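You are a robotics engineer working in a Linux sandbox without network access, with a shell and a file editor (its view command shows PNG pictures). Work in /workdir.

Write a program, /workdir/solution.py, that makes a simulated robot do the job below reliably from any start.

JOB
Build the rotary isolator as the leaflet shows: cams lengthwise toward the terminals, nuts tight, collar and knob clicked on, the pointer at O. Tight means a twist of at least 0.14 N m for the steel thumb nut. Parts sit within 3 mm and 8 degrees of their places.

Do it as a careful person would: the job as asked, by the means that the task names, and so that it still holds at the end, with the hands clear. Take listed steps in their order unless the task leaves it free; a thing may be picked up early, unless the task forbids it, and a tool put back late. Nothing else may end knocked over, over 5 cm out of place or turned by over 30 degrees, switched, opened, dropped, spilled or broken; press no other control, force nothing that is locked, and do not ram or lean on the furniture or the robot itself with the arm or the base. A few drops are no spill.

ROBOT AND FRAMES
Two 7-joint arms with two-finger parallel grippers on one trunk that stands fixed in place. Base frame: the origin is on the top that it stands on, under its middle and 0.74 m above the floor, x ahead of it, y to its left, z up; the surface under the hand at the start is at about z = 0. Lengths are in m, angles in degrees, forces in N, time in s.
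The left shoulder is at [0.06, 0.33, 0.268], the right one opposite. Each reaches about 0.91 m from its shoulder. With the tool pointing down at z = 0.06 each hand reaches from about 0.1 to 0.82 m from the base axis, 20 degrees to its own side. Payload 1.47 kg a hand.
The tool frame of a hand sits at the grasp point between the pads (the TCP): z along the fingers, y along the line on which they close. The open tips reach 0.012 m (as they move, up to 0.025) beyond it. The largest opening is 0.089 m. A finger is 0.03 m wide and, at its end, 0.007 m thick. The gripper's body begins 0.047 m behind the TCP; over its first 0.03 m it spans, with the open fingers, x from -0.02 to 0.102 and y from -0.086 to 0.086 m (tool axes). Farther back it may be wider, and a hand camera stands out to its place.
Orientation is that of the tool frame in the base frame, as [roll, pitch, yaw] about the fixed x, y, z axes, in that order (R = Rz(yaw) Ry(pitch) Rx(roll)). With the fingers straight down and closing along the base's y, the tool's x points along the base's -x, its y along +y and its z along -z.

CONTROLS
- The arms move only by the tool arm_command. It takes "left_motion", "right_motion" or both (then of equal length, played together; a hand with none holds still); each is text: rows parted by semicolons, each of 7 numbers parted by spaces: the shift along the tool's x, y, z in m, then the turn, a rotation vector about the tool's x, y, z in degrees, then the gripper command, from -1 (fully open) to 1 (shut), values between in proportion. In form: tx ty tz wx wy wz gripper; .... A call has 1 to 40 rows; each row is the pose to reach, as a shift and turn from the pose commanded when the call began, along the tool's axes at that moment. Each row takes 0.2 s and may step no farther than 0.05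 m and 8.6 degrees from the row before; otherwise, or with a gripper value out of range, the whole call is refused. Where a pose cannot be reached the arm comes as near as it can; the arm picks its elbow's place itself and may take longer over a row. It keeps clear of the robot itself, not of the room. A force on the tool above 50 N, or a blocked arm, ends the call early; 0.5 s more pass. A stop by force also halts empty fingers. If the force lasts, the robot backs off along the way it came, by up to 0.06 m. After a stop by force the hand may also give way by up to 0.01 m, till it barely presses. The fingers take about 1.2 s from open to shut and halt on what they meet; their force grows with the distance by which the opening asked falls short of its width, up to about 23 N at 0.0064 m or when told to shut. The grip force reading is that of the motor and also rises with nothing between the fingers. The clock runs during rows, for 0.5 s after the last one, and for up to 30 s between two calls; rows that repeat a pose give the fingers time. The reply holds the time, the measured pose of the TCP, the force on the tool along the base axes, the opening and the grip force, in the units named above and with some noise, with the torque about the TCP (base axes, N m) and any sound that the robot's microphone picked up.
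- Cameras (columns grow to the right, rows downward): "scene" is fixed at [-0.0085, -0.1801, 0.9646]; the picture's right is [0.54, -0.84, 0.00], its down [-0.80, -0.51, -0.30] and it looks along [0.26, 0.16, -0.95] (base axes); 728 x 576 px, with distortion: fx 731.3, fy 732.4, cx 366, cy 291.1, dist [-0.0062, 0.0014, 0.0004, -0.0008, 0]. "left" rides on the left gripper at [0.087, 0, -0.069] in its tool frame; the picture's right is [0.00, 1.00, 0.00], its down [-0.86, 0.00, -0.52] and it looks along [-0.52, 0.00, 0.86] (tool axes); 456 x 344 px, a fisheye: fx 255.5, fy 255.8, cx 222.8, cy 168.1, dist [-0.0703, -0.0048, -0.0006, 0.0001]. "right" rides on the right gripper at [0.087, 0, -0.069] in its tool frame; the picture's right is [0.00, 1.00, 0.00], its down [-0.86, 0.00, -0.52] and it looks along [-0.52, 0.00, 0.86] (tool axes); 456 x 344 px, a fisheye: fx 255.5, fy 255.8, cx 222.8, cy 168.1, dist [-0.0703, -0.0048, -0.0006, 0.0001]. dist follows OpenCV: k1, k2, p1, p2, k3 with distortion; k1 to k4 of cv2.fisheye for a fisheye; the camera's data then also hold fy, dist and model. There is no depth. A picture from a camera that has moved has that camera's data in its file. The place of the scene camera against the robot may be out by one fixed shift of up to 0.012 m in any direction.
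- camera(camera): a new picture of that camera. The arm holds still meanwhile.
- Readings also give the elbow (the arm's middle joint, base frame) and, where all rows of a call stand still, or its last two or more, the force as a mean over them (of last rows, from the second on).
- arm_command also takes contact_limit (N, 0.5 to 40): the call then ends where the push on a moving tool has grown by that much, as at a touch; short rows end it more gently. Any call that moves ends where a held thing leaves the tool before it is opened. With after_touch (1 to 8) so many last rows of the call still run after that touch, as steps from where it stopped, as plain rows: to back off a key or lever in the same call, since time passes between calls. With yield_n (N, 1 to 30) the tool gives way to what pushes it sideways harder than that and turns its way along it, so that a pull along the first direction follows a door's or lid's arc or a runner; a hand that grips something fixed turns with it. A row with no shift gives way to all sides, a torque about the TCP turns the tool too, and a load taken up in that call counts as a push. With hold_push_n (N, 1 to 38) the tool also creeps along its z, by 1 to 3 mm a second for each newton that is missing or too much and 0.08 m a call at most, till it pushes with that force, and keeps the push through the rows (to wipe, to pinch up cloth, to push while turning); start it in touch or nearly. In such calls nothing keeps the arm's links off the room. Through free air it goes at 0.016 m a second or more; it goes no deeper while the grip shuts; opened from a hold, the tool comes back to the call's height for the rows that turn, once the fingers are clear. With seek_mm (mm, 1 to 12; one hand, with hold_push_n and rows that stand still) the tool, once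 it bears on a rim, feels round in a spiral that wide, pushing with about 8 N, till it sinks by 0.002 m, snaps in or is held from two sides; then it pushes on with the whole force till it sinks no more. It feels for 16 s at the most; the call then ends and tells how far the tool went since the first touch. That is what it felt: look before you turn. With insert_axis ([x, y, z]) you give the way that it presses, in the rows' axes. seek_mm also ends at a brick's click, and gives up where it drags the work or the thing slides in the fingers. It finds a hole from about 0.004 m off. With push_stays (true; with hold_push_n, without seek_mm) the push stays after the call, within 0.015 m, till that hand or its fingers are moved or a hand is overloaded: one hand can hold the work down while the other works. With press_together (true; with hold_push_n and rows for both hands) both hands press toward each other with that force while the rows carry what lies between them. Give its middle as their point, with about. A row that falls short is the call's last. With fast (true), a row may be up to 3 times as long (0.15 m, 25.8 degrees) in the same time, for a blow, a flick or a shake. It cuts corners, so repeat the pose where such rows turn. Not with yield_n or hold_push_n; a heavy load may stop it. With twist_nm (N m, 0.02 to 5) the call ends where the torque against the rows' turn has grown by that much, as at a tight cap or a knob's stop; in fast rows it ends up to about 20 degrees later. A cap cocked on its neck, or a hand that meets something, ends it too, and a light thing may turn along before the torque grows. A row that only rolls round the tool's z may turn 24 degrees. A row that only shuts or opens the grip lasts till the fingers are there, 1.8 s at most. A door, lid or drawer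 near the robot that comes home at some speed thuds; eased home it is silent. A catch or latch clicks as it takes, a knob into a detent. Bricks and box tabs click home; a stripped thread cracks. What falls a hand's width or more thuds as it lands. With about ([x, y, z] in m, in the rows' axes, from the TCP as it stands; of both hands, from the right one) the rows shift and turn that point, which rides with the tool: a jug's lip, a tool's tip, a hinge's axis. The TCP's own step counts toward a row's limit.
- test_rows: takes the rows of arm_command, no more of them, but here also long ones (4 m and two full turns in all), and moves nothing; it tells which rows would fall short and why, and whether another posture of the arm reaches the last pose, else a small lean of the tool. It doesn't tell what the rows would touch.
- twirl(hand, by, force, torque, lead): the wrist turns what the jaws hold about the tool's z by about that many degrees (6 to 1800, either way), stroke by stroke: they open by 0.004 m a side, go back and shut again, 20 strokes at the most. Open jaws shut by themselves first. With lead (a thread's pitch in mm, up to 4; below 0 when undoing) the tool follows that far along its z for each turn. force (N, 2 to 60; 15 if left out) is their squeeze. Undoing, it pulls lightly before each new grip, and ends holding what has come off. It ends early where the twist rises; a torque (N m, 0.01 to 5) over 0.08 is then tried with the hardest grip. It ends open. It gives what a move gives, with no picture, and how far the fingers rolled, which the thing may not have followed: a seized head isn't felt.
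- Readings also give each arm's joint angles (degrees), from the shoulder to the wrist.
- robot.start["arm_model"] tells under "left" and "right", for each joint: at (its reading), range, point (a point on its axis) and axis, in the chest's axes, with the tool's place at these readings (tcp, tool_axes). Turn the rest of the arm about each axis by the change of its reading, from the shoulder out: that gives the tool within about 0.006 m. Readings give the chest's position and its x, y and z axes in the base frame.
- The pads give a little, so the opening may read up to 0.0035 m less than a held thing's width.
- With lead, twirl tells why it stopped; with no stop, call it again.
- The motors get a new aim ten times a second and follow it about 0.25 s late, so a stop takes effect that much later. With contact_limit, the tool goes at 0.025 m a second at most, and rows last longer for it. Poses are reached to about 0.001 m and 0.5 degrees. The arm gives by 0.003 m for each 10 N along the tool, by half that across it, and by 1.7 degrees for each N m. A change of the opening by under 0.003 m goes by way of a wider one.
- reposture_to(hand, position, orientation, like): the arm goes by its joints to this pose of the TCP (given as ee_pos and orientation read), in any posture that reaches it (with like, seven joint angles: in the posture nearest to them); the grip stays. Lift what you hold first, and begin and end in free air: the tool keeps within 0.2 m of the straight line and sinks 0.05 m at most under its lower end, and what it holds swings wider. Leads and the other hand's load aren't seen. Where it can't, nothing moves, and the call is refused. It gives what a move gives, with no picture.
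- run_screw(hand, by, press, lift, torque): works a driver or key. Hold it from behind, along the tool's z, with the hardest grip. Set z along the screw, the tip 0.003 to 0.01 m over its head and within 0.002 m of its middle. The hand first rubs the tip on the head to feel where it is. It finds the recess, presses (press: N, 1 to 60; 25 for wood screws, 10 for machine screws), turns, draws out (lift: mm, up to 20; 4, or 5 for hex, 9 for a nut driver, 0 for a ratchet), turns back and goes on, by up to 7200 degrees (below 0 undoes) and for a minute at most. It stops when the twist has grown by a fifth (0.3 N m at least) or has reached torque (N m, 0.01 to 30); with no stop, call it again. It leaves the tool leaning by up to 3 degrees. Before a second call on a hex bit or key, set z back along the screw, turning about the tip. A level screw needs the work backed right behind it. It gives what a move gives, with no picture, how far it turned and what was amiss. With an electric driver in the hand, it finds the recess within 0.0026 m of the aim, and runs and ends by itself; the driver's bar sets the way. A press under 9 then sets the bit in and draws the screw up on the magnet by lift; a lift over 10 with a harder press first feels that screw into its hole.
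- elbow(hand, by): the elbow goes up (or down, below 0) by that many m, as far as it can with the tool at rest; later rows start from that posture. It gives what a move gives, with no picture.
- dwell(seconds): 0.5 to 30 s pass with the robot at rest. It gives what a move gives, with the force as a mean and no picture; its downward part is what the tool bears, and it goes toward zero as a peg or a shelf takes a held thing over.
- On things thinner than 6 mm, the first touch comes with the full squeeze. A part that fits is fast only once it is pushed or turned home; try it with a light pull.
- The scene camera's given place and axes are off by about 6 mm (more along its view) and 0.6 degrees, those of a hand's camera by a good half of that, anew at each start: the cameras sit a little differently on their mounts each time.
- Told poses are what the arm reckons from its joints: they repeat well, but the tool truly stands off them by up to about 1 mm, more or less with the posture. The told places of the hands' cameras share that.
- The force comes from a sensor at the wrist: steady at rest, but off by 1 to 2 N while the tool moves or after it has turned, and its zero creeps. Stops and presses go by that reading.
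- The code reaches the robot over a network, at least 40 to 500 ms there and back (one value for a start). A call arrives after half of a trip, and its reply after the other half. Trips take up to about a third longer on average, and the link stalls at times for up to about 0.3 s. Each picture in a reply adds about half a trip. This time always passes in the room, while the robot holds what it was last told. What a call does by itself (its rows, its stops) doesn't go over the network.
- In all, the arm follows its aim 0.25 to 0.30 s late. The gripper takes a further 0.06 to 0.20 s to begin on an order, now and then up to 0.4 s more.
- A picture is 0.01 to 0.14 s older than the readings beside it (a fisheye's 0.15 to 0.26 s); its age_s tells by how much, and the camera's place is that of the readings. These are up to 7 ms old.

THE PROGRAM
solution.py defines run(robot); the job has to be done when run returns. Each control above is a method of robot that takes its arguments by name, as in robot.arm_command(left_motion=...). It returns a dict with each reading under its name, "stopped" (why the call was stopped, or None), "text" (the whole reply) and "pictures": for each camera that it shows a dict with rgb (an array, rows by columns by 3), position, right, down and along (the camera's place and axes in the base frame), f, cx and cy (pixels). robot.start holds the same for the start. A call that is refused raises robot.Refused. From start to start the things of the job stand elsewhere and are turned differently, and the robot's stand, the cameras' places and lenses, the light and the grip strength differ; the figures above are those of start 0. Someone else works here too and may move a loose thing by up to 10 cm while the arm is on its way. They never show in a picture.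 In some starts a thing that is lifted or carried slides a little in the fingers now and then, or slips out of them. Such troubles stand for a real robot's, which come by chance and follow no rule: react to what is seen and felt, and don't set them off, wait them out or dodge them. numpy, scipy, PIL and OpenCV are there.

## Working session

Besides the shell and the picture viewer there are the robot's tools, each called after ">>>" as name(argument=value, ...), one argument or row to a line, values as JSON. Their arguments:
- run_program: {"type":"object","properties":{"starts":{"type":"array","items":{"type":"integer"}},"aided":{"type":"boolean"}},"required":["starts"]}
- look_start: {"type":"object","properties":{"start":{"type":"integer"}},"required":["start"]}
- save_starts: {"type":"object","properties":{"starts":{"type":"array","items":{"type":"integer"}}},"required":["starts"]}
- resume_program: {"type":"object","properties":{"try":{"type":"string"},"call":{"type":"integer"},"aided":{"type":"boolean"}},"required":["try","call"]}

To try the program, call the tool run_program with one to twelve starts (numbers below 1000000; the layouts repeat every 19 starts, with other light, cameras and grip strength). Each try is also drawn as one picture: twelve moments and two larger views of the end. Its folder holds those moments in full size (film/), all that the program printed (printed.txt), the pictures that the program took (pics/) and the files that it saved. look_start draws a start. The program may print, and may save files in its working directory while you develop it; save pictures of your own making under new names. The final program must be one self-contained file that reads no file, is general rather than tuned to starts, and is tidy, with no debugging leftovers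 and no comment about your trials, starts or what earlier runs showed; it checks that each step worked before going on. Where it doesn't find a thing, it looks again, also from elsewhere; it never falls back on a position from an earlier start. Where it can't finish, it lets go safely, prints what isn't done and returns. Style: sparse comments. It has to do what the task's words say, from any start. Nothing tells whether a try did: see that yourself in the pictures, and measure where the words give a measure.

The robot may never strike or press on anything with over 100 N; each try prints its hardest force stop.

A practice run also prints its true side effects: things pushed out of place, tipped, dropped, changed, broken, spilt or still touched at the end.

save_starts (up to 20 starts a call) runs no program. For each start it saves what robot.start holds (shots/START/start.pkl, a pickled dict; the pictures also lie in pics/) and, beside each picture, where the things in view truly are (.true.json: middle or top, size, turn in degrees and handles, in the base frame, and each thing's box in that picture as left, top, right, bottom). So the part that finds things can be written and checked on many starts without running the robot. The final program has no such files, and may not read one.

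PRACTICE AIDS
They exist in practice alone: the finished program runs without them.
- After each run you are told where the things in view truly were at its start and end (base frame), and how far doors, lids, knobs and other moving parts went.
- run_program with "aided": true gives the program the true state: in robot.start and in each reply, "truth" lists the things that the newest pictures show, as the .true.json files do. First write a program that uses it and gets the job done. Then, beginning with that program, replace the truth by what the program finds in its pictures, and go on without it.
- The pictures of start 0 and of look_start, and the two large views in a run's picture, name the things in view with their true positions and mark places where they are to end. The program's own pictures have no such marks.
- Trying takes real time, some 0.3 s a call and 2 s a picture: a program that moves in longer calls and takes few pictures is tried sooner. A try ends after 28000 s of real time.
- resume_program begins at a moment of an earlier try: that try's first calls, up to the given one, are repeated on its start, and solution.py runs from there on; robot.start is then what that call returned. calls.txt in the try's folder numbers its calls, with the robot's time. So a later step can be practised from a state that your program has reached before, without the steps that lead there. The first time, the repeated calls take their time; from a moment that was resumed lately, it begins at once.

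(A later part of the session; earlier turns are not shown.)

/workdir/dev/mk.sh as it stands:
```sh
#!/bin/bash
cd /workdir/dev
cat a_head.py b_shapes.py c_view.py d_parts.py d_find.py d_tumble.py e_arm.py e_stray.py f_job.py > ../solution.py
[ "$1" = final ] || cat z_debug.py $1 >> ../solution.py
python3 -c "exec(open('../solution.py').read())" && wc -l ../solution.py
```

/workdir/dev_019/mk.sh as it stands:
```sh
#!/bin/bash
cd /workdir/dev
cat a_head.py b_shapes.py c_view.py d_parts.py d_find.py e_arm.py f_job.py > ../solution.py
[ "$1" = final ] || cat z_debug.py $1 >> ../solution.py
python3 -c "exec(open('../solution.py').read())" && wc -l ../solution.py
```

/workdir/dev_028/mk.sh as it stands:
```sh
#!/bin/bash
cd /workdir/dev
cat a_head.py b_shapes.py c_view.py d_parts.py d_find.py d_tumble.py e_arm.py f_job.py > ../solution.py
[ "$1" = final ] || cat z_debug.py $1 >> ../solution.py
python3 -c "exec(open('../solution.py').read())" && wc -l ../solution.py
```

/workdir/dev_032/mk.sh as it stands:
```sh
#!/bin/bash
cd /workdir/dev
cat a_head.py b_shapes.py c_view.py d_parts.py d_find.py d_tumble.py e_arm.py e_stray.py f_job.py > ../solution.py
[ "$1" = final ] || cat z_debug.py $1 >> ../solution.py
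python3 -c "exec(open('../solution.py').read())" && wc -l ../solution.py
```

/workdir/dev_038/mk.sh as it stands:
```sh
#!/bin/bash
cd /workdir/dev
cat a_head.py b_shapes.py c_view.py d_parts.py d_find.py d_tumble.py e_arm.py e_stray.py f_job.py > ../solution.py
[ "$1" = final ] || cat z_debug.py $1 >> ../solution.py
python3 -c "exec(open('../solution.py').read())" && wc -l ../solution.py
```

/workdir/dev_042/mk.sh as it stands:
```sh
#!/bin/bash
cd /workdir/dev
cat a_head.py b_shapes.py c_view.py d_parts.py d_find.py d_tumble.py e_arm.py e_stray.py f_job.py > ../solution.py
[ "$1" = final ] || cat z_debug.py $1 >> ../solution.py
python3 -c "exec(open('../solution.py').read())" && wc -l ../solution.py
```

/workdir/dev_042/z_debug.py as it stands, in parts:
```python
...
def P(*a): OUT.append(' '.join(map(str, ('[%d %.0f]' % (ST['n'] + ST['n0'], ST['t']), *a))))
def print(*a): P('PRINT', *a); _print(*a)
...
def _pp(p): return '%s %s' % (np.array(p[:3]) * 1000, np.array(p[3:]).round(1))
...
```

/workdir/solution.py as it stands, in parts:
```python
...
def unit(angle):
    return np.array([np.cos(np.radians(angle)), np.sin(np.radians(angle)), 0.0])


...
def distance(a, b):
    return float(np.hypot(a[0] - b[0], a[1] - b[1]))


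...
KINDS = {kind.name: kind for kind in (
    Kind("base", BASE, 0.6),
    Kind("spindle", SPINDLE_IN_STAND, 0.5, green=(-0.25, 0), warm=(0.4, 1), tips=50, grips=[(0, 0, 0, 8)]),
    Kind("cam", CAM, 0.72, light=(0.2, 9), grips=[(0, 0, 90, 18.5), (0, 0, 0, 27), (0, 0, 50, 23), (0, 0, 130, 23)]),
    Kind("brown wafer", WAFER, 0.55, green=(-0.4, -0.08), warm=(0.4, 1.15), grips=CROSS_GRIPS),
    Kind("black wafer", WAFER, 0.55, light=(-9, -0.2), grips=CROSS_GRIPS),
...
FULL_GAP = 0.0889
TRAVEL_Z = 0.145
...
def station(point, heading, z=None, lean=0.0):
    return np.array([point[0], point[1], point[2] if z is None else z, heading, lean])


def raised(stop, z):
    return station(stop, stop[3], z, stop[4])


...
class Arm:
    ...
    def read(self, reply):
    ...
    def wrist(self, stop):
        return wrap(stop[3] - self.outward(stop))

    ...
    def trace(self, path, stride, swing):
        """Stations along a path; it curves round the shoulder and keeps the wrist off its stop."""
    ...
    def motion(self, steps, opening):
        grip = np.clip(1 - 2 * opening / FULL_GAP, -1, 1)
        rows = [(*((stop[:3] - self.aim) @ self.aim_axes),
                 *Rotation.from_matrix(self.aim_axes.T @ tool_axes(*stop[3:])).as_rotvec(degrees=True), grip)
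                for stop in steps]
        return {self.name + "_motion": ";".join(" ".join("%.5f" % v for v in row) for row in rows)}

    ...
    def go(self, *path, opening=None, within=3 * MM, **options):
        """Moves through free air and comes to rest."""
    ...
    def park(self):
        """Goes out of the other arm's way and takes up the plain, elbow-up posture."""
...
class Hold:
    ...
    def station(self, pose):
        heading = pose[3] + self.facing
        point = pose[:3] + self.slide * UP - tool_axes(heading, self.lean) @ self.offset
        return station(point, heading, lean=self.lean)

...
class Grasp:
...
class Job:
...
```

View /tmp/a.png

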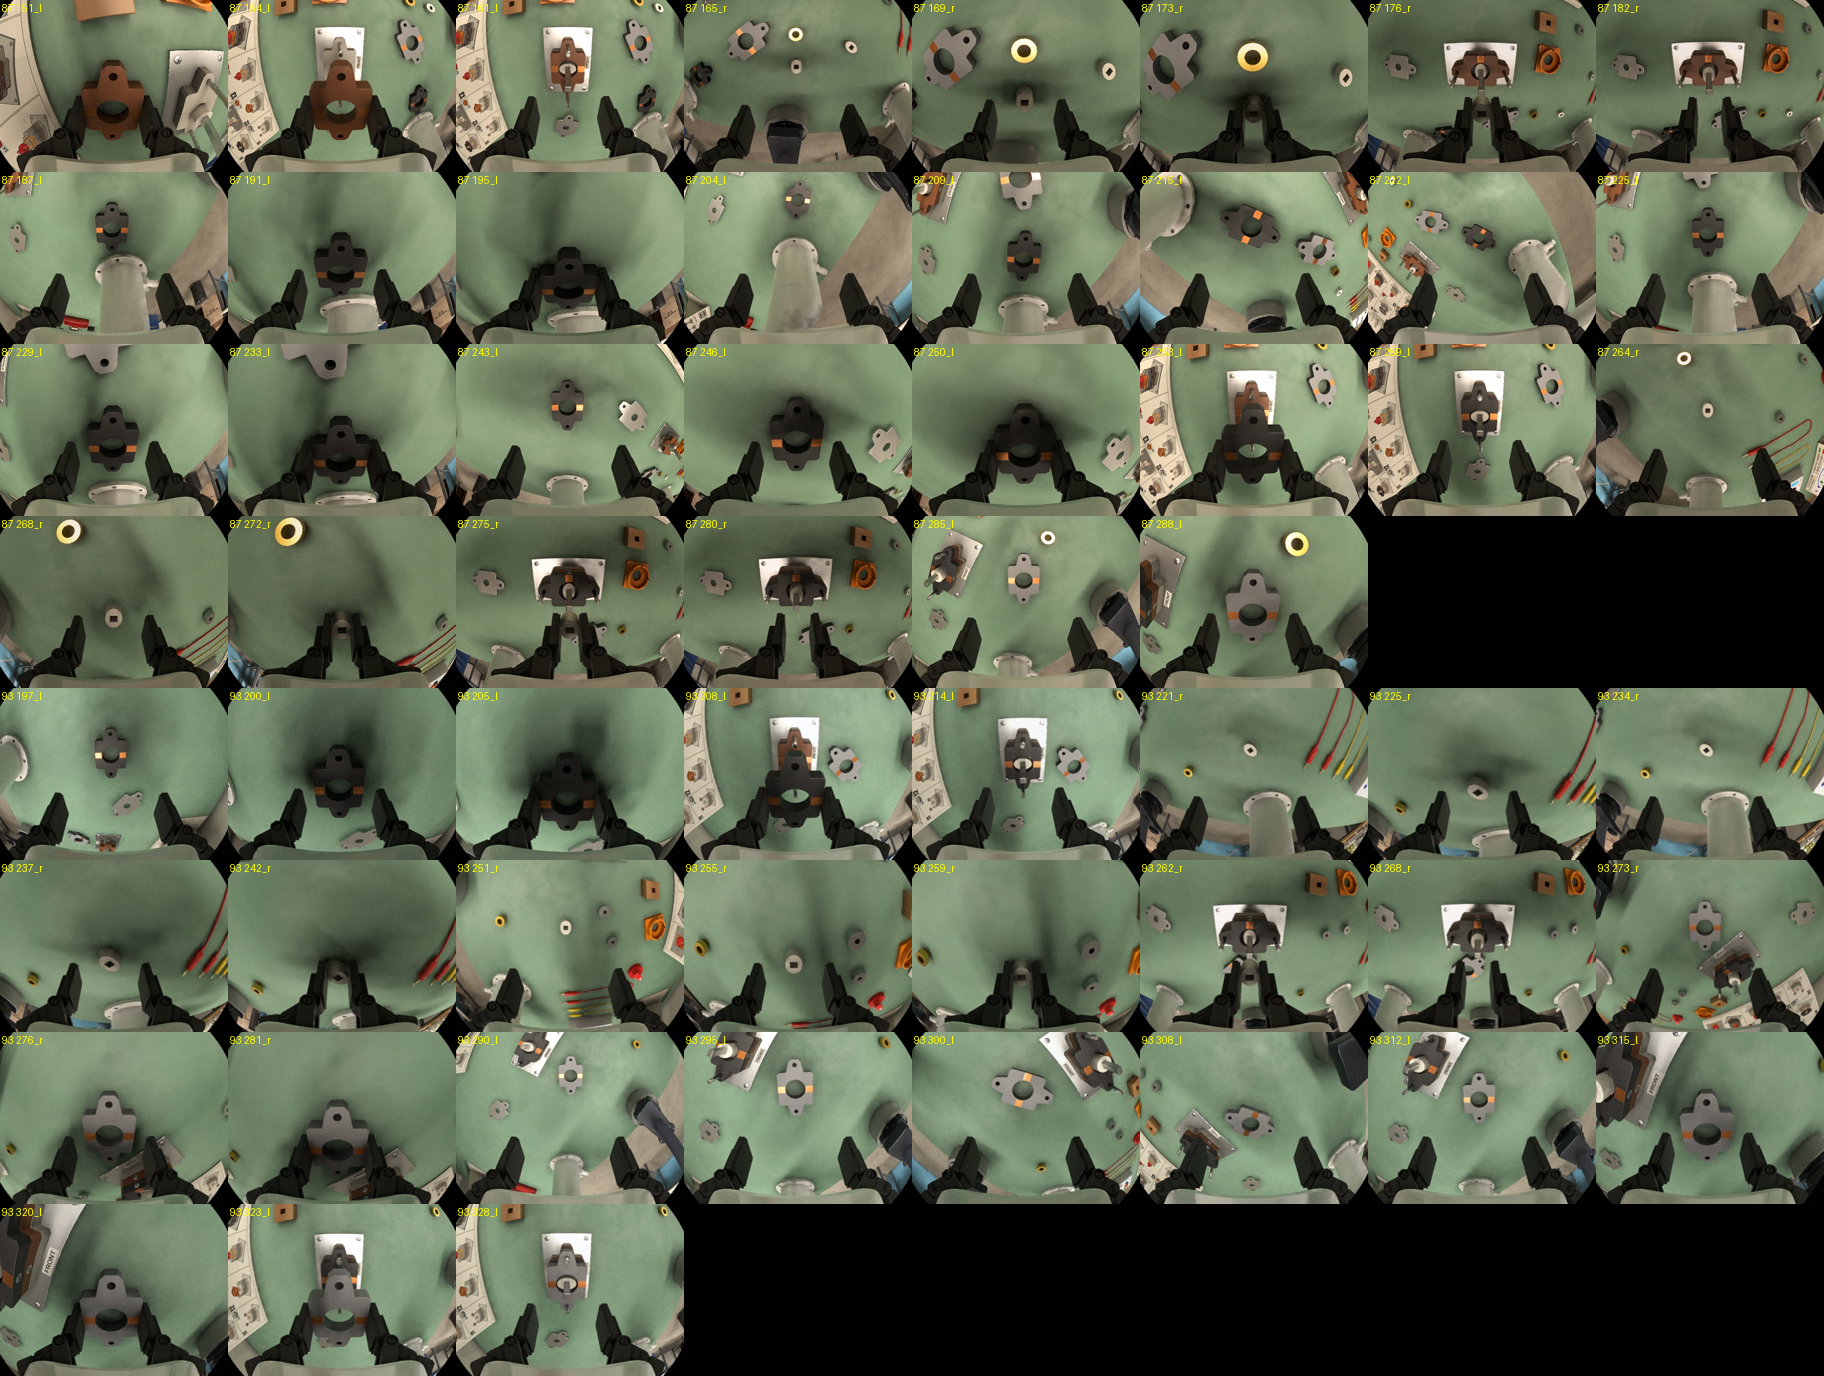

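View /tmp/b.png

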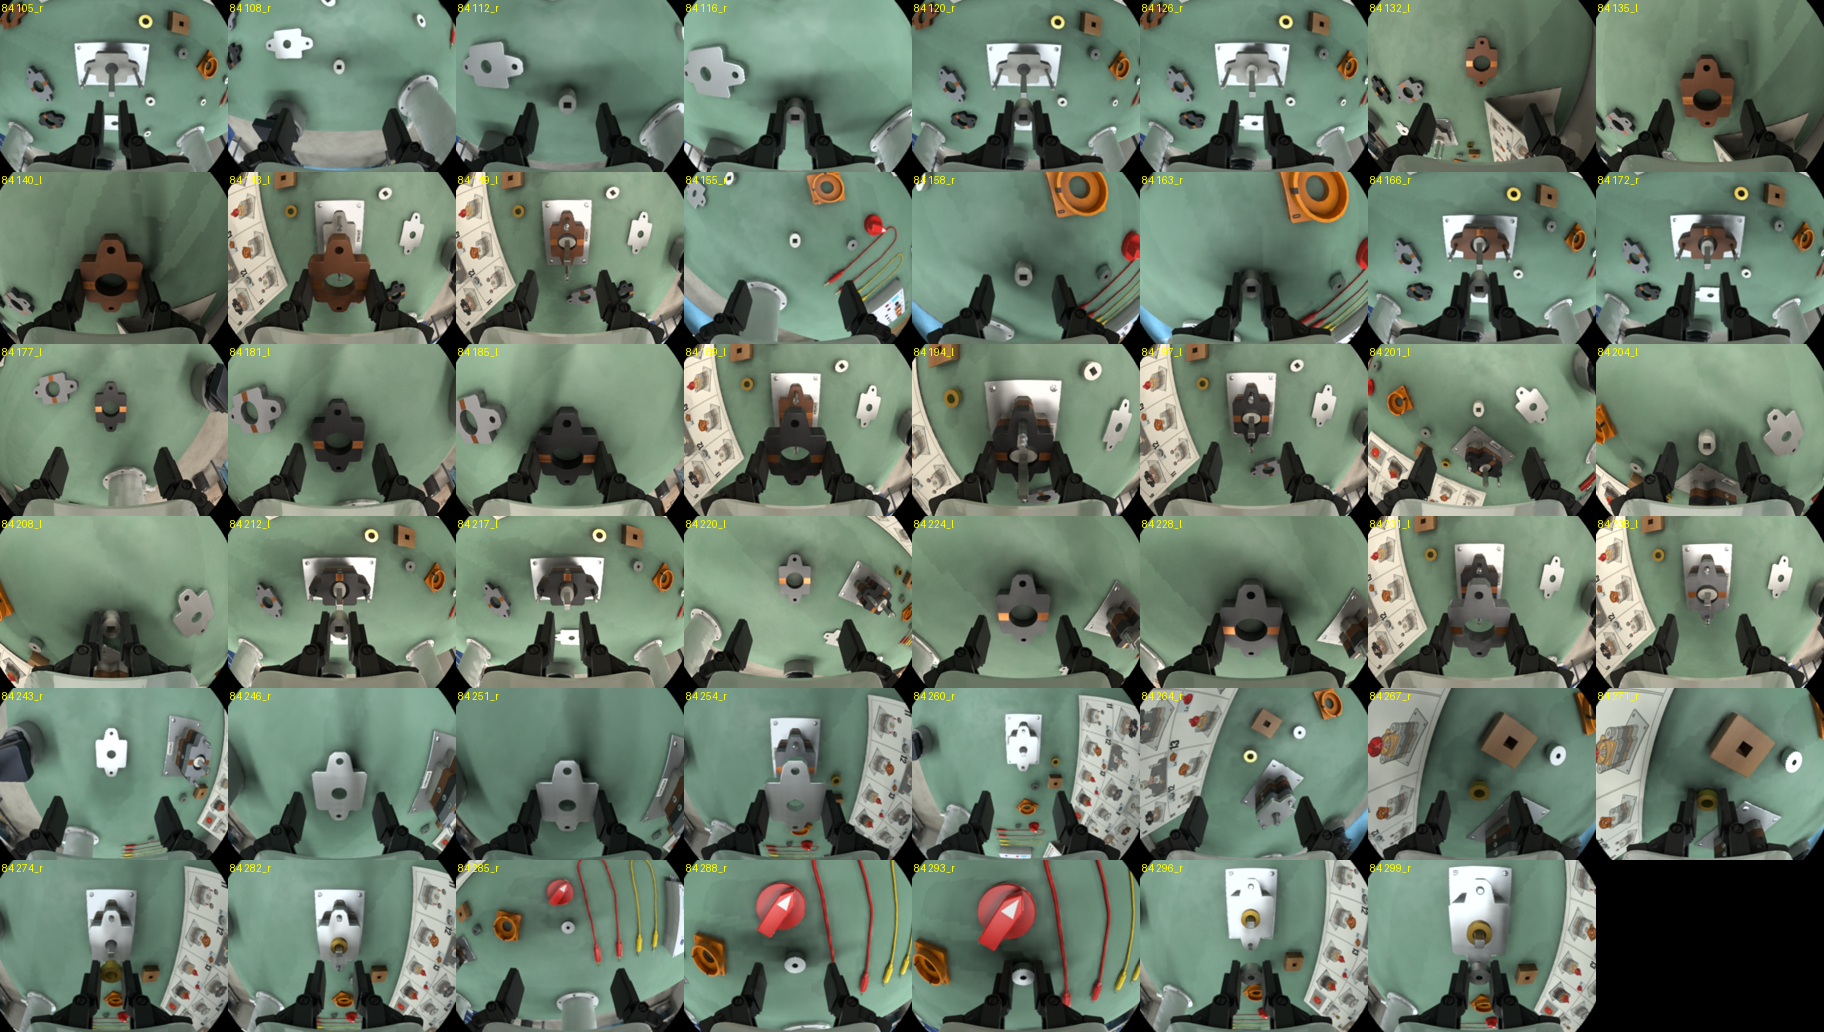

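```bash
cd /workdir/dev; cat > h12.py <<'E'
def _build(job):
    for arm in job.arms: arm.park()
    arm = job.arms[1]
    arm.go(station((0.13, 0.10, 0.2), -30, lean=5), opening=FULL_GAP)
    kind = KINDS['black wafer']
    for pose in ([0.029, 0.272, 0, -45, 0, 0], [0.08, 0.26, 0, 10, 0, 0], [0.08, 0.26, 0, 100, 0, 0]):
        pose = np.array(pose, float)
        for grip, flip, lean in product(kind.grips + [(31, 0, 0, 24), (-31, 0, 0, 24), (40, 0, 0, 24), (-40, 0, 0, 24)], (0, 180), (18, 24, 30)):
            g = Grasp(arm, kind, grip, flip, lean); stop = g.station(pose)
            stretch = distance(stop[:3] + 0.3 * np.sin(np.radians(stop[4])) * unit(stop[3]), arm.shoulder)
            if stretch < 0.16 or abs(arm.wrist(stop)) > 100: continue
            out = []
            for path in ([raised(stop, TRAVEL_Z)], [raised(stop, TRAVEL_Z), stop]):
                try: t = job.robot.test_rows(**arm.motion(arm.trace(path, 0.15, 45.0), g.opening))['text']
                except job.robot.Refused as e: t = 'short REF'
                out.append(' '.join(l for l in t.split('\n') if 'short' in l)[:230] or 'OK')
            P(pose[[0, 1, 3]] * [1000, 1000, 1], grip, flip, lean, _pp(stop), 'r %.0f stretch %.0f wrist %.0f' % (1000 * distance(stop, arm.shoulder), 1000 * stretch, arm.wrist(stop)), out)
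Job.build = _build
E
cp ../solution.py /tmp/check.py; cmp /tmp/check.py ../final_042.py; ./mk.sh h12.py
```

```text
1954 ../solution.py
```

>>> run_program(
  starts=[89],
  aided=true,
)

```text
start 89: the program ran to its end; ended at 17 s after 134 calls; force stops 0; side effects: none; picture: runs/043_start89/film.png
truly, at the start (base frame, m): square spindle middle [0.365, -0.045, 0.046], turned -90.0 degrees; brown contact wafer middle [0.444, 0.351, 0.007], turned 168.0 degrees; white cam middle [0.149, -0.084, 0.007], turned 19.0 degrees; black contact wafer middle [0.026, 0.217, 0.007], turned -47.0 degrees; white cam middle [0.132, -0.018, 0.007], turned -174.0 degrees; grey contact wafer middle [0.275, 0.286, 0.007], turned -82.0 degrees; white cam middle [0.215, -0.235, 0.007], turned -134.0 degrees; top plate middle [0.401, 0.047, 0.004], turned 81.0 degrees; brass bush middle [0.143, 0.095, 0.008], turned -95.0 degrees; steel thumb nut middle [0.25, -0.075, 0.007], turned -135.0 degrees; steel thumb nut middle [0.271, -0.162, 0.007], turned 19.0 degrees; orange collar middle [0.374, -0.16, 0.011], turned -72.0 degrees; red pointer knob middle [0.425, -0.306, 0.016], turned -170.0 degrees; leaflet middle [0.557, 0.029, 0.133], turned -87.0 degrees; red lead middle [0.292, -0.33, 0.003]; detent hub middle [0.275, 0.07, 0.012], turned to 0.0 degrees (shut 0.0, open 90.0)
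truly, at the end (base frame, m): square spindle middle [0.365, -0.045, 0.046], turned -90.0 degrees; brown contact wafer middle [0.444, 0.351, 0.007], turned 168.0 degrees; white cam middle [0.149, -0.084, 0.007], turned 19.0 degrees; black contact wafer middle [0.026, 0.217, 0.007], turned -47.0 degrees; white cam middle [0.132, -0.018, 0.007], turned -174.0 degrees; grey contact wafer middle [0.275, 0.286, 0.007], turned -82.0 degrees; white cam middle [0.215, -0.235, 0.007], turned -134.0 degrees; top plate middle [0.401, 0.047, 0.004], turned 81.0 degrees; brass bush middle [0.143, 0.095, 0.008], turned -95.0 degrees; steel thumb nut middle [0.25, -0.075, 0.007], turned -135.0 degrees; steel thumb nut middle [0.271, -0.162, 0.007], turned 19.0 degrees; orange collar middle [0.374, -0.16, 0.011], turned -72.0 degrees; red pointer knob middle [0.425, -0.306, 0.016], turned -170.0 degrees; yellow lead middle [0.292, -0.428, 0.003]; yellow plug middle [0.173, -0.404, 0.006], turned -90.0 degrees; red lead middle [0.292, -0.33, 0.003]
truly, parts that move: detent hub turns from 0 (shut) to 90 (open) degrees: 0 at the start, 0 to 0 on the way, 0 at the end
The isolator is built.
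```

```bash
cd /workdir; cut -c1-420 runs/043_start89/out.txt
```

```text
[2 5] DETOUR left [279.6 420.1 279.8] [-69.9  -0.2] -> [130. 100. 200.] [-30.   5.]
[5 8] [ 29. 272. -45.] (0, 0, 0, 54) 0 24 [ 35.3 265.7  28.3] [-45.  24.] r 69 stretch 163 wrist 66 ["left hand would fall short: row 2 (row 2: the arm would meet the robot's body; short by 0.06 m and 7.0 degrees; no clear posture reaches the last pose from here)", "left hand would fall short: row 2, 3 (row 2: the arm would meet the robot's body; short by 0.06 m and 7.0 degrees; no clear posture reaches the last pose
[7 8] [ 29. 272. -45.] (0, 0, 0, 54) 0 30 [ 36.8 264.2  28.6] [-45.  30.] r 70 stretch 191 wrist 64 ["left hand would fall short: row 2 (row 2: the arm would meet the robot's body; short by 0.058 m and 9.0 degrees; no clear posture reaches the last pose from here)", "left hand would fall short: row 2, 3 (row 2: the arm would meet the robot's body; short by 0.058 m and 9.0 degrees; no clear posture reaches the last po
[9 8] [ 29. 272. -45.] (10, 0, 0, 54) 0 24 [ 42.4 258.6  28.3] [-45.  24.] r 73 stretch 172 wrist 59 ["left hand would fall short: row 2 (row 2: the arm would meet the robot's body; short by 0.046 m and 6.0 degrees; no clear posture reaches the last pose from here)", "left hand would fall short: row 2, 3 (row 2: the arm would meet the robot's body; short by 0.046 m and 6.0 degrees; no clear posture reaches the last p
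[11 8] [ 29. 272. -45.] (10, 0, 0, 54) 0 30 [ 43.9 257.1  28.6] [-45.  30.] r 75 stretch 200 wrist 57 ["left hand would fall short: row 2 (row 2: the arm would meet the robot's body; short by 0.044 m and 7.0 degrees; no clear posture reaches the last pose from here)", "left hand would fall short: row 2, 3 (row 2: the arm would meet the robot's body; short by 0.044 m and 7.0 degrees; no clear posture reaches the last 
[13 8] [ 29. 272. -45.] (-10, 0, 0, 54) 0 30 [ 29.7 271.3  28.6] [-45.  30.] r 66 stretch 181 wrist 72 ["left hand would fall short: row 2 (row 2: the arm would meet the robot's body; short by 0.062 m and 9.0 degrees; no clear posture reaches the last pose from here)", "left hand would fall short: row 2, 3 (row 2: the arm would meet the robot's body; short by 0.062 m and 9.0 degrees; no clear posture reaches the last
[15 8] [ 29. 272. -45.] (-10, 0, 0, 54) 180 30 [ 14.1 286.9  28.6] [135.  30.] r 63 stretch 164 wrist -88 ["left hand would fall short: row 4, 5 (row 4: the arm would meet the robot's body; short by 0.029 m and 25.0 degrees; no clear posture reaches the last pose from here)", "left hand would fall short: row 4, 5, 6 (row 4: the arm would meet the robot's body; short by 0.029 m and 25.0 degrees; no clear posture reach
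[17 8] [ 29. 272. -45.] (0, 31, 90, 54) 180 24 [ 44.6 287.6  28.3] [225.  24.] r 45 stretch 164 wrist -25 ["left hand would fall short: row 3 (row 3: the arm would meet the robot's body; short by 0.048 m and 25.0 degrees; no clear posture reaches the last pose from here)", "left hand would fall short: row 3, 4 (row 3: the arm would meet the robot's body; short by 0.048 m and 25.0 degrees; no clear posture reaches the
[19 8] [ 29. 272. -45.] (0, 31, 90, 54) 180 30 [ 43.1 286.1  28.6] [225.  30.] r 47 stretch 194 wrist -24 ["left hand would fall short: row 3 (row 3: the arm would meet the robot's body; short by 0.046 m and 25.0 degrees; no clear posture reaches the last pose from here)", "left hand would fall short: row 3, 4 (row 3: the arm would meet the robot's body; short by 0.046 m and 25.0 degrees; no clear posture reaches the
[21 8] [ 29. 272. -45.] (0, -31, 90, 54) 180 18 [  2.3 245.3  27.6] [225.  18.] r 102 stretch 194 wrist -11 ['OK', "left hand would fall short: row 4 (row 4: the arm would meet the robot's body; short by 0.076 m and 0.0 degrees; no clear posture reaches the last pose from here; it does with the tool turned by [20.0, 20.0, 9.0] degrees about the"]
[23 8] [ 29. 272. -45.] (0, -31, 90, 54) 180 24 [  0.7 243.7  28.3] [225.  24.] r 105 stretch 226 wrist -11 ['OK', "left hand would fall short: row 4 (row 4: the arm would meet the robot's body; short by 0.078 m and 0.0 degrees; another posture of the arm reaches the last pose)"]
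[25 8] [ 29. 272. -45.] (0, -31, 90, 54) 180 30 [ -0.7 242.3  28.6] [225.  30.] r 107 stretch 256 wrist -10 ['OK', "left hand would fall short: row 4 (row 4: the arm would meet the robot's body; short by 0.07 m and 0.0 degrees; another posture of the arm reaches the last pose)"]
[27 8] [ 29. 272. -45.] (31, 0, 0, 24) 0 18 [ 56.4 244.6  30.4] [-45.  18.] r 85 stretch 163 wrist 47 ["left hand would fall short: row 2 (row 2: the arm would meet the robot's body; short by 0.032 m and 4.0 degrees; no clear posture reaches the last pose from here)", "left hand would fall short: row 2, 3 (row 2: the arm would meet the robot's body; short by 0.032 m and 4.0 degrees; no clear posture reaches the last 
[29 8] [ 29. 272. -45.] (31, 0, 0, 24) 0 24 [ 58.1 242.9  31. ] [-45.  24.] r 87 stretch 193 wrist 46 ["left hand would fall short: row 2 (row 2: the arm would meet the robot's body; short by 0.031 m and 5.0 degrees; no clear posture reaches the last pose from here)", "left hand would fall short: row 2, 3 (row 2: the arm would meet the robot's body; short by 0.031 m and 5.0 degrees; no clear posture reaches the last 
[31 8] [ 29. 272. -45.] (31, 0, 0, 24) 0 30 [ 59.8 241.2  31.2] [-45.  30.] r 89 stretch 222 wrist 45 ["left hand would fall short: row 2 (row 2: the arm would meet the robot's body; short by 0.021 m and 4.0 degrees; no clear posture reaches the last pose from here)", "left hand would fall short: row 2, 3 (row 2: the arm would meet the robot's body; short by 0.021 m and 4.0 degrees; no clear posture reaches the last 
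[33 8] [ 29. 272. -45.] (-31, 0, 0, 24) 0 30 [ 15.9 285.1  31.2] [-45.  30.] r 63 stretch 163 wrist 89 ["left hand would fall short: row 2, 3 (row 2: the arm would meet the robot's body; short by 0.01 m and 1.0 degrees; no clear posture reaches the last pose from here)", "left hand would fall short: row 2, 3, 4 (row 2: the arm would meet the robot's body; short by 0.01 m and 1.0 degrees; no clear posture reaches the 
[35 8] [ 29. 272. -45.] (-31, 0, 0, 24) 180 30 [ -1.8 302.8  31.2] [135.  30.] r 67 stretch 185 wrist -69 ["left hand would fall short: row 4, 5 (row 4: the arm would meet the robot's body; short by 0.02 m and 16.0 degrees; no clear posture reaches the last pose from here)", "left hand would fall short: row 4, 5, 6 (row 4: the arm would meet the robot's body; short by 0.02 m and 16.0 degrees; no clear posture reaches
[37 8] [ 29. 272. -45.] (40, 0, 0, 24) 0 18 [ 62.8 238.2  30.4] [-45.  18.] r 92 stretch 171 wrist 43 ["left hand would fall short: row 2 (row 2: the arm would meet the robot's body; short by 0.02 m and 2.0 degrees; no clear posture reaches the last pose from here)", "left hand would fall short: row 2, 3 (row 2: the arm would meet the robot's body; short by 0.02 m and 2.0 degrees; no clear posture reaches the last po
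[39 8] [ 29. 272. -45.] (40, 0, 0, 24) 0 24 [ 64.5 236.5  31. ] [-45.  24.] r 93 stretch 201 wrist 42 ["left hand would fall short: row 2 (row 2: the arm would meet the robot's body; short by 0.019 m and 3.0 degrees; no clear posture reaches the last pose from here)", "left hand would fall short: row 2, 3 (row 2: the arm would meet the robot's body; short by 0.019 m and 3.0 degrees; no clear posture reaches the last 
[41 8] [ 29. 272. -45.] (40, 0, 0, 24) 0 30 [ 66.1 234.9  31.2] [-45.  30.] r 95 stretch 230 wrist 41 ["left hand would fall short: row 2 (row 2: the arm would meet the robot's body; short by 0.012 m and 2.0 degrees; no clear posture reaches the last pose from here; it does with the tool turned by [18.0, -18.0, -15.0] degrees about ", "left hand would fall short: row 2, 3 (row 2: the arm would meet the robot's body; 
[43 8] [ 29. 272. -45.] (-40, 0, 0, 24) 180 24 [ -6.5 307.5  31. ] [135.  24.] r 70 stretch 165 wrist -64 ["left hand would fall short: row 4, 5 (row 4: the arm would meet the robot's body; short by 0.015 m and 12.0 degrees; no clear posture reaches the last pose from here)", "left hand would fall short: row 4, 5, 6 (row 4: the arm would meet the robot's body; short by 0.015 m and 12.0 degrees; no clear posture reach
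[45 8] [ 29. 272. -45.] (-40, 0, 0, 24) 180 30 [ -8.1 309.1  31.2] [135.  30.] r 71 stretch 194 wrist -62 ["left hand would fall short: row 4, 5 (row 4: the arm would meet the robot's body; short by 0.015 m and 11.0 degrees; no clear posture reaches the last pose from here)", "left hand would fall short: row 4, 5, 6 (row 4: the arm would meet the robot's body; short by 0.015 m and 11.0 degrees; no clear posture reach
[47 8] [ 80. 260.  10.] (0, 0, 0, 54) 0 30 [ 90.9 261.9  28.6] [10. 30.] r 75 stretch 184 wrist 76 ["left hand would fall short: row 2 (row 2: the arm would meet the robot's body; short by 0.057 m and 16.0 degrees; no clear posture reaches the last pose from here)", "left hand would fall short: row 2, 3 (row 2: the arm would meet the robot's body; short by 0.057 m and 16.0 degrees; no clear posture reaches the last p
[49 8] [ 80. 260.  10.] (0, 0, 0, 54) 180 30 [ 69.1 258.1  28.6] [190.  30.] r 72 stretch 170 wrist -87 ["left hand would fall short: row 4 (row 4: the arm would meet the robot's body; short by 0.046 m and 38.0 degrees; no clear posture reaches the last pose from here)", "left hand would fall short: row 4, 5 (row 4: the arm would meet the robot's body; short by 0.046 m and 38.0 degrees; no clear posture reaches the l
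[51 8] [ 80. 260.  10.] (10, 0, 0, 54) 0 24 [ 98.7 263.3  28.3] [10. 24.] r 77 stretch 165 wrist 70 ["left hand would fall short: row 2 (row 2: the arm would meet the robot's body; short by 0.047 m and 12.0 degrees; no clear posture reaches the last pose from here)", "left hand would fall short: row 2, 3 (row 2: the arm would meet the robot's body; short by 0.047 m and 12.0 degrees; no clear posture reaches the last 
[53 8] [ 80. 260.  10.] (10, 0, 0, 54) 0 30 [100.7 263.7  28.6] [10. 30.] r 78 stretch 193 wrist 68 ["left hand would fall short: row 2 (row 2: the arm would meet the robot's body; short by 0.046 m and 13.0 degrees; no clear posture reaches the last pose from here)", "left hand would fall short: row 2, 3 (row 2: the arm would meet the robot's body; short by 0.046 m and 13.0 degrees; no clear posture reaches the last 
[55 8] [ 80. 260.  10.] (10, 0, 0, 54) 180 30 [ 79.  259.8  28.6] [190.  30.] r 73 stretch 161 wrist -95 ["left hand would fall short: row 4 (row 4: the arm would meet the robot's body; short by 0.047 m and 38.0 degrees; no clear posture reaches the last pose from here)", "left hand would fall short: row 4, 5 (row 4: the arm would meet the robot's body; short by 0.047 m and 38.0 degrees; no clear posture reaches the 
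[57 8] [ 80. 260.  10.] (-10, 0, 0, 54) 0 30 [ 81.  260.2  28.6] [10. 30.] r 73 stretch 174 wrist 83 ["left hand would fall short: row 2 (row 2: the arm would meet the robot's body; short by 0.059 m and 16.0 degrees; no clear posture reaches the last pose from here)", "left hand would fall short: row 2, 3 (row 2: the arm would meet the robot's body; short by 0.059 m and 16.0 degrees; no clear posture reaches the last
[59 8] [ 80. 260.  10.] (-10, 0, 0, 54) 180 30 [ 59.3 256.3  28.6] [190.  30.] r 74 stretch 179 wrist -80 ["left hand would fall short: row 4 (row 4: the arm would meet the robot's body; short by 0.046 m and 37.0 degrees; no clear posture reaches the last pose from here)", "left hand would fall short: row 4, 5 (row 4: the arm would meet the robot's body; short by 0.046 m and 37.0 degrees; no clear posture reaches the
[61 8] [ 80. 260.  10.] (0, 31, 90, 54) 180 24 [ 76.2 281.7  28.3] [280.  24.] r 51 stretch 172 wrist -9 ["left hand would fall short: row 2 (row 2: the arm would meet the robot's body; short by 0.049 m and 14.0 degrees; no clear posture reaches the last pose from here)", "left hand would fall short: row 2, 3 (row 2: the arm would meet the robot's body; short by 0.049 m and 14.0 degrees; no clear posture reaches the 
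[63 8] [ 80. 260.  10.] (0, 31, 90, 54) 180 30 [ 76.5 279.7  28.6] [280.  30.] r 53 stretch 203 wrist -8 ["left hand would fall short: row 2 (row 2: the arm would meet the robot's body; short by 0.037 m and 11.0 degrees; no clear posture reaches the last pose from here)", "left hand would fall short: row 2, 3 (row 2: the arm would meet the robot's body; short by 0.037 m and 11.0 degrees; no clear posture reaches the 
[65 8] [ 80. 260.  10.] (0, -31, 90, 54) 180 18 [ 86.6 222.8  27.6] [280.  18.] r 110 stretch 203 wrist -4 ['OK', 'OK']
[67 8] [ 80. 260.  10.] (0, -31, 90, 54) 180 24 [ 86.9 220.6  28.3] [280.  24.] r 113 stretch 234 wrist -4 ['OK', 'OK']
[69 8] [ 80. 260.  10.] (0, -31, 90, 54) 180 30 [ 87.3 218.6  28.6] [280.  30.] r 115 stretch 264 wrist -4 ['OK', 'OK']
[71 8] [ 80. 260.  10.] (31, 0, 0, 24) 0 24 [120.6 267.2  31. ] [10. 24.] r 87 stretch 186 wrist 56 ["left hand would fall short: row 2 (row 2: the arm would meet the robot's body; short by 0.038 m and 9.0 degrees; no clear posture reaches the last pose from here)", "left hand would fall short: row 2, 3 (row 2: the arm would meet the robot's body; short by 0.038 m and 9.0 degrees; no clear posture reaches the last po
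[73 8] [ 80. 260.  10.] (31, 0, 0, 24) 0 30 [122.8 267.6  31.2] [10. 30.] r 89 stretch 214 wrist 55 ["left hand would fall short: row 2 (row 2: the arm would meet the robot's body; short by 0.037 m and 10.0 degrees; no clear posture reaches the last pose from here)", "left hand would fall short: row 2, 3 (row 2: the arm would meet the robot's body; short by 0.037 m and 10.0 degrees; no clear posture reaches the last 
[75 8] [ 80. 260.  10.] (-31, 0, 0, 24) 180 24 [ 39.4 252.8  31. ] [190.  24.] r 80 stretch 172 wrist -65 ["left hand would fall short: row 4 (row 4: the arm would meet the robot's body; short by 0.039 m and 31.0 degrees; no clear posture reaches the last pose from here)", "left hand would fall short: row 4, 5 (row 4: the arm would meet the robot's body; short by 0.039 m and 31.0 degrees; no clear posture reaches the
[77 8] [ 80. 260.  10.] (-31, 0, 0, 24) 180 30 [ 37.2 252.4  31.2] [190.  30.] r 81 stretch 199 wrist -64 ["left hand would fall short: row 4 (row 4: the arm would meet the robot's body; short by 0.037 m and 30.0 degrees; no clear posture reaches the last pose from here)", "left hand would fall short: row 4, 5 (row 4: the arm would meet the robot's body; short by 0.037 m and 30.0 degrees; no clear posture reaches the
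[79 8] [ 80. 260.  10.] (40, 0, 0, 24) 0 18 [127.  268.3  30.4] [10. 18.] r 91 stretch 165 wrist 53 ["left hand would fall short: row 2 (row 2: the arm would meet the robot's body; short by 0.038 m and 9.0 degrees; no clear posture reaches the last pose from here)", "left hand would fall short: row 2, 3 (row 2: the arm would meet the robot's body; short by 0.038 m and 9.0 degrees; no clear posture reaches the last po
[81 8] [ 80. 260.  10.] (40, 0, 0, 24) 0 24 [129.4 268.7  31. ] [10. 24.] r 93 stretch 194 wrist 51 ["left hand would fall short: row 2 (row 2: the arm would meet the robot's body; short by 0.035 m and 9.0 degrees; no clear posture reaches the last pose from here)", "left hand would fall short: row 2, 3 (row 2: the arm would meet the robot's body; short by 0.035 m and 9.0 degrees; no clear posture reaches the last po
[83 8] [ 80. 260.  10.] (40, 0, 0, 24) 0 30 [131.7 269.1  31.2] [10. 30.] r 94 stretch 222 wrist 50 ["left hand would fall short: row 2 (row 2: the arm would meet the robot's body; short by 0.031 m and 9.0 degrees; no clear posture reaches the last pose from here)", "left hand would fall short: row 2, 3 (row 2: the arm would meet the robot's body; short by 0.031 m and 9.0 degrees; no clear posture reaches the last po
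[85 8] [ 80. 260.  10.] (-40, 0, 0, 24) 180 24 [ 30.6 251.3  31. ] [190.  24.] r 84 stretch 180 wrist -60 ["left hand would fall short: row 4 (row 4: the arm would meet the robot's body; short by 0.036 m and 28.0 degrees; no clear posture reaches the last pose from here)", "left hand would fall short: row 4, 5 (row 4: the arm would meet the robot's body; short by 0.036 m and 28.0 degrees; no clear posture reaches the
[87 8] [ 80. 260.  10.] (-40, 0, 0, 24) 180 30 [ 28.3 250.9  31.2] [190.  30.] r 85 stretch 208 wrist -58 ["left hand would fall short: row 4 (row 4: the arm would meet the robot's body; short by 0.038 m and 31.0 degrees; no clear posture reaches the last pose from here)", "left hand would fall short: row 4, 5 (row 4: the arm would meet the robot's body; short by 0.038 m and 31.0 degrees; no clear posture reaches the
[89 8] [ 80. 260. 100.] (0, 0, 0, 54) 180 18 [ 81.2 253.3  27.6] [280.  18.] r 80 stretch 172 wrist -6 ["left hand would fall short: row 2 (row 2: the arm would meet the robot's body; short by 0.019 m and 6.0 degrees; no clear posture reaches the last pose from here; it does with the tool turned by [9.0, 12.0, 3.0] degrees about the ", "left hand would fall short: row 2, 3 (row 2: the arm would meet the robot's body;
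[91 8] [ 80. 260. 100.] (0, 0, 0, 54) 180 24 [ 81.6 251.2  28.3] [280.  24.] r 82 stretch 203 wrist -5 ['OK', "left hand would fall short: row 3 (row 3: the arm would meet the robot's body; short by 0.092 m and 0.0 degrees; another posture of the arm reaches the last pose)"]
[93 8] [ 80. 260. 100.] (0, 0, 0, 54) 180 30 [ 81.9 249.1  28.6] [280.  30.] r 84 stretch 233 wrist -5 ['OK', "left hand would fall short: row 3 (row 3: the arm would meet the robot's body; short by 0.067 m and 0.0 degrees; another posture of the arm reaches the last pose)"]
[95 8] [ 80. 260. 100.] (10, 0, 0, 54) 180 18 [ 79.4 263.1  27.6] [280.  18.] r 70 stretch 162 wrist -6 ["left hand would fall short: row 2 (row 2: the arm would meet the robot's body; short by 0.03 m and 9.0 degrees; no clear posture reaches the last pose from here)", "left hand would fall short: row 2, 3 (row 2: the arm would meet the robot's body; short by 0.03 m and 9.0 degrees; no clear posture reaches the last 
[97 8] [ 80. 260. 100.] (10, 0, 0, 54) 180 24 [ 79.8 261.   28.3] [280.  24.] r 72 stretch 193 wrist -6 ["left hand would fall short: row 2 (row 2: the arm would meet the robot's body; short by 0.011 m and 3.0 degrees; no clear posture reaches the last pose from here)", "left hand would fall short: row 2, 3 (row 2: the arm would meet the robot's body; short by 0.011 m and 3.0 degrees; no clear posture reaches the las
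[99 8] [ 80. 260. 100.] (10, 0, 0, 54) 180 30 [ 80.2 259.   28.6] [280.  30.] r 74 stretch 223 wrist -6 ["left hand would fall short: row 2 (row 2: the arm would meet the robot's body; short by 0.005 m and 2.0 degrees; no clear posture reaches the last pose from here; it does with the tool turned by [9.0, 11.0, 5.0] degrees about the ", "left hand would fall short: row 2, 3 (row 2: the arm would meet the robot's body
[101 8] [ 80. 260. 100.] (-10, 0, 0, 54) 180 18 [ 82.9 243.4  27.6] [280.  18.] r 89 stretch 182 wrist -5 ['OK', "left hand would fall short: row 3 (row 3: the arm would meet the robot's body; short by 0.1 m and 0.0 degrees; no clear posture reaches the last pose from here; it does with the tool turned by [-2.0, 14.0, 5.0] degrees about the b"]
[103 8] [ 80. 260. 100.] (-10, 0, 0, 54) 180 24 [ 83.3 241.3  28.3] [280.  24.] r 92 stretch 213 wrist -5 ['OK', 'OK']
[105 8] [ 80. 260. 100.] (-10, 0, 0, 54) 180 30 [ 83.7 239.3  28.6] [280.  30.] r 94 stretch 243 wrist -5 ['OK', 'OK']
[107 8] [ 80. 260. 100.] (0, 31, 90, 54) 0 24 [ 40.6 253.1  28.3] [190.  24.] r 79 stretch 170 wrist -66 ["left hand would fall short: row 4 (row 4: the arm would meet the robot's body; short by 0.04 m and 32.0 degrees; no clear posture reaches the last pose from here)", "left hand would fall short: row 4, 5 (row 4: the arm would meet the robot's body; short by 0.04 m and 32.0 degrees; no clear posture reaches the la
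[109 8] [ 80. 260. 100.] (0, 31, 90, 54) 0 30 [ 38.6 252.7  28.6] [190.  30.] r 80 stretch 198 wrist -65 ["left hand would fall short: row 4 (row 4: the arm would meet the robot's body; short by 0.038 m and 31.0 degrees; no clear posture reaches the last pose from here)", "left hand would fall short: row 4, 5 (row 4: the arm would meet the robot's body; short by 0.038 m and 31.0 degrees; no clear posture reaches the 
[111 8] [ 80. 260. 100.] (0, -31, 90, 54) 180 24 [119.4 266.9  28.3] [370.  24.] r 87 stretch 184 wrist 57 ["left hand would fall short: row 2 (row 2: the arm would meet the robot's body; short by 0.038 m and 9.0 degrees; no clear posture reaches the last pose from here)", "left hand would fall short: row 2, 3 (row 2: the arm would meet the robot's body; short by 0.038 m and 9.0 degrees; no clear posture reaches the 
[113 8] [ 80. 260. 100.] (0, -31, 90, 54) 180 30 [121.4 267.3  28.6] [370.  30.] r 88 stretch 212 wrist 56 ["left hand would fall short: row 2 (row 2: the arm would meet the robot's body; short by 0.037 m and 10.0 degrees; no clear posture reaches the last pose from here)", "left hand would fall short: row 2, 3 (row 2: the arm would meet the robot's body; short by 0.037 m and 10.0 degrees; no clear posture reaches th
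[115 8] [ 80. 260. 100.] (31, 0, 0, 24) 180 24 [ 76.4 280.5  31. ] [280.  24.] r 52 stretch 174 wrist -8 ["left hand would fall short: row 2 (row 2: the arm would meet the robot's body; short by 0.049 m and 14.0 degrees; no clear posture reaches the last pose from here)", "left hand would fall short: row 2, 3 (row 2: the arm would meet the robot's body; short by 0.049 m and 14.0 degrees; no clear posture reaches the 
[117 8] [ 80. 260. 100.] (31, 0, 0, 24) 180 30 [ 76.8 278.2  31.2] [280.  30.] r 54 stretch 204 wrist -8 ["left hand would fall short: row 2 (row 2: the arm would meet the robot's body; short by 0.024 m and 7.0 degrees; no clear posture reaches the last pose from here)", "left hand would fall short: row 2, 3 (row 2: the arm would meet the robot's body; short by 0.024 m and 7.0 degrees; no clear posture reaches the la
[119 8] [ 80. 260. 100.] (-31, 0, 0, 24) 180 18 [ 86.7 221.9  30.4] [280.  18.] r 111 stretch 204 wrist -4 ['OK', 'OK']
[121 8] [ 80. 260. 100.] (-31, 0, 0, 24) 180 24 [ 87.2 219.4  31. ] [280.  24.] r 114 stretch 236 wrist -4 ['OK', 'OK']
[123 8] [ 80. 260. 100.] (-31, 0, 0, 24) 180 30 [ 87.6 217.2  31.2] [280.  30.] r 116 stretch 266 wrist -4 ['OK', 'OK']
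[125 8] [ 80. 260. 100.] (40, 0, 0, 24) 180 24 [ 74.8 289.4  31. ] [280.  24.] r 43 stretch 165 wrist -10 ["left hand would fall short: row 2 (row 2: the arm would meet the robot's body; short by 0.051 m and 14.0 degrees; no clear posture reaches the last pose from here)", "left hand would fall short: row 2, 3 (row 2: the arm would meet the robot's body; short by 0.051 m and 14.0 degrees; no clear posture reaches the
[127 8] [ 80. 260. 100.] (40, 0, 0, 24) 180 30 [ 75.2 287.1  31.2] [280.  30.] r 45 stretch 195 wrist -10 ["left hand would fall short: row 2 (row 2: the arm would meet the robot's body; short by 0.041 m and 11.0 degrees; no clear posture reaches the last pose from here)", "left hand would fall short: row 2, 3 (row 2: the arm would meet the robot's body; short by 0.041 m and 11.0 degrees; no clear posture reaches the
[129 8] [ 80. 260. 100.] (-40, 0, 0, 24) 180 18 [ 88.3 213.   30.4] [280.  18.] r 120 stretch 213 wrist -4 ['OK', 'OK']
[131 8] [ 80. 260. 100.] (-40, 0, 0, 24) 180 24 [ 88.7 210.6  31. ] [280.  24.] r 123 stretch 245 wrist -4 ['OK', 'OK']
[133 8] [ 80. 260. 100.] (-40, 0, 0, 24) 180 30 [ 89.1 208.3  31.2] [280.  30.] r 125 stretch 275 wrist -4 ['OK', 'OK']
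[133 8] PRINT The isolator is built.
[133 8] DETOUR left [129.7 100.4 199.5] [-30.1   5.1] -> [279.9 419.9 280. ] [-70.   0.]
[134 17] end; real 95 s, 0 pictures
```

```bash
cd /workdir; cp final_042.py solution.py; cmp final_042.py solution.py && echo same; for d in runs/042_start*; do cmp $d/solution.py solution.py || echo diff $d; done; wc -l solution.py; tail -60 solution.py; python3 -c "import ast;ast.parse(open('/workdir/solution.py').read());print('ok')"; grep -n -i -E "truth|open\(|pickle|imwrite|np\.save|start[0-9]" solution.py | head
```

```text
same
1831 solution.py
            arm.grip(0)
            if abs(arm.gap - hold.gap) < 2.5 * MM:
                self.hold, self.astray = hold, None
                return True
        self.release(arm, 7 * MM)
        return False

    def try_fitting(self, kind, across, height, entry):
        self.let_go()
        for arm in self.arms:
            arm.rise()
        self.pick(kind)
        hold, seat = self.hold, self.seat_for(across, height)
        arm, shape = hold.arm, hold.shape
        fastens = shape is NUT or shape.marks
        try:
            self.insert(seat, entry * MM)
        except Slipped:
            # The part may have fallen right into its place.
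            miss = np.inf if self.astray is None else distance(self.astray, seat)
            if fastens and miss < 30 * MM and self.retake(hold, seat):
                self.drive_home(seat)
            elif fastens or miss > 8 * MM:
                raise
        if not self.is_seated(arm, shape, seat):
            self.astray = seat[:3]
            raise (Trouble if fastens else Again)("the %s is not seen in its place" % kind.name)
        self.astray = None
        self.bench.fixed.append((shape, seat))

    def fit_part(self, name, *place):
        for _ in range(10):
            try:
                return self.try_fitting(KINDS[name], *place)
            except (Again, Halted) as setback:
                print("Trying again: %s." % setback)
        raise Trouble("the %s could not be fitted" % name)

    def build(self):
        self.survey()
        for step in STEPS:
            self.fit_part(*step)
            self.wanted.pop(0)

    def clear_hands(self):
        for action in (self.let_go, *(arm.rise for arm in self.arms), *(arm.park for arm in self.arms)):
            try:
                action()
            except (Trouble, self.robot.Refused) as trouble:
                print("While clearing the hands: %s." % trouble)


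def run(robot):
    job = Job(robot)
    try:
        job.build()
        print("The isolator is built.")
    except (Trouble, robot.Refused) as trouble:
        print("Stopped: %s. Not done: %s." % (trouble, ", ".join(job.wanted)))
    job.clear_hands()
ok
```

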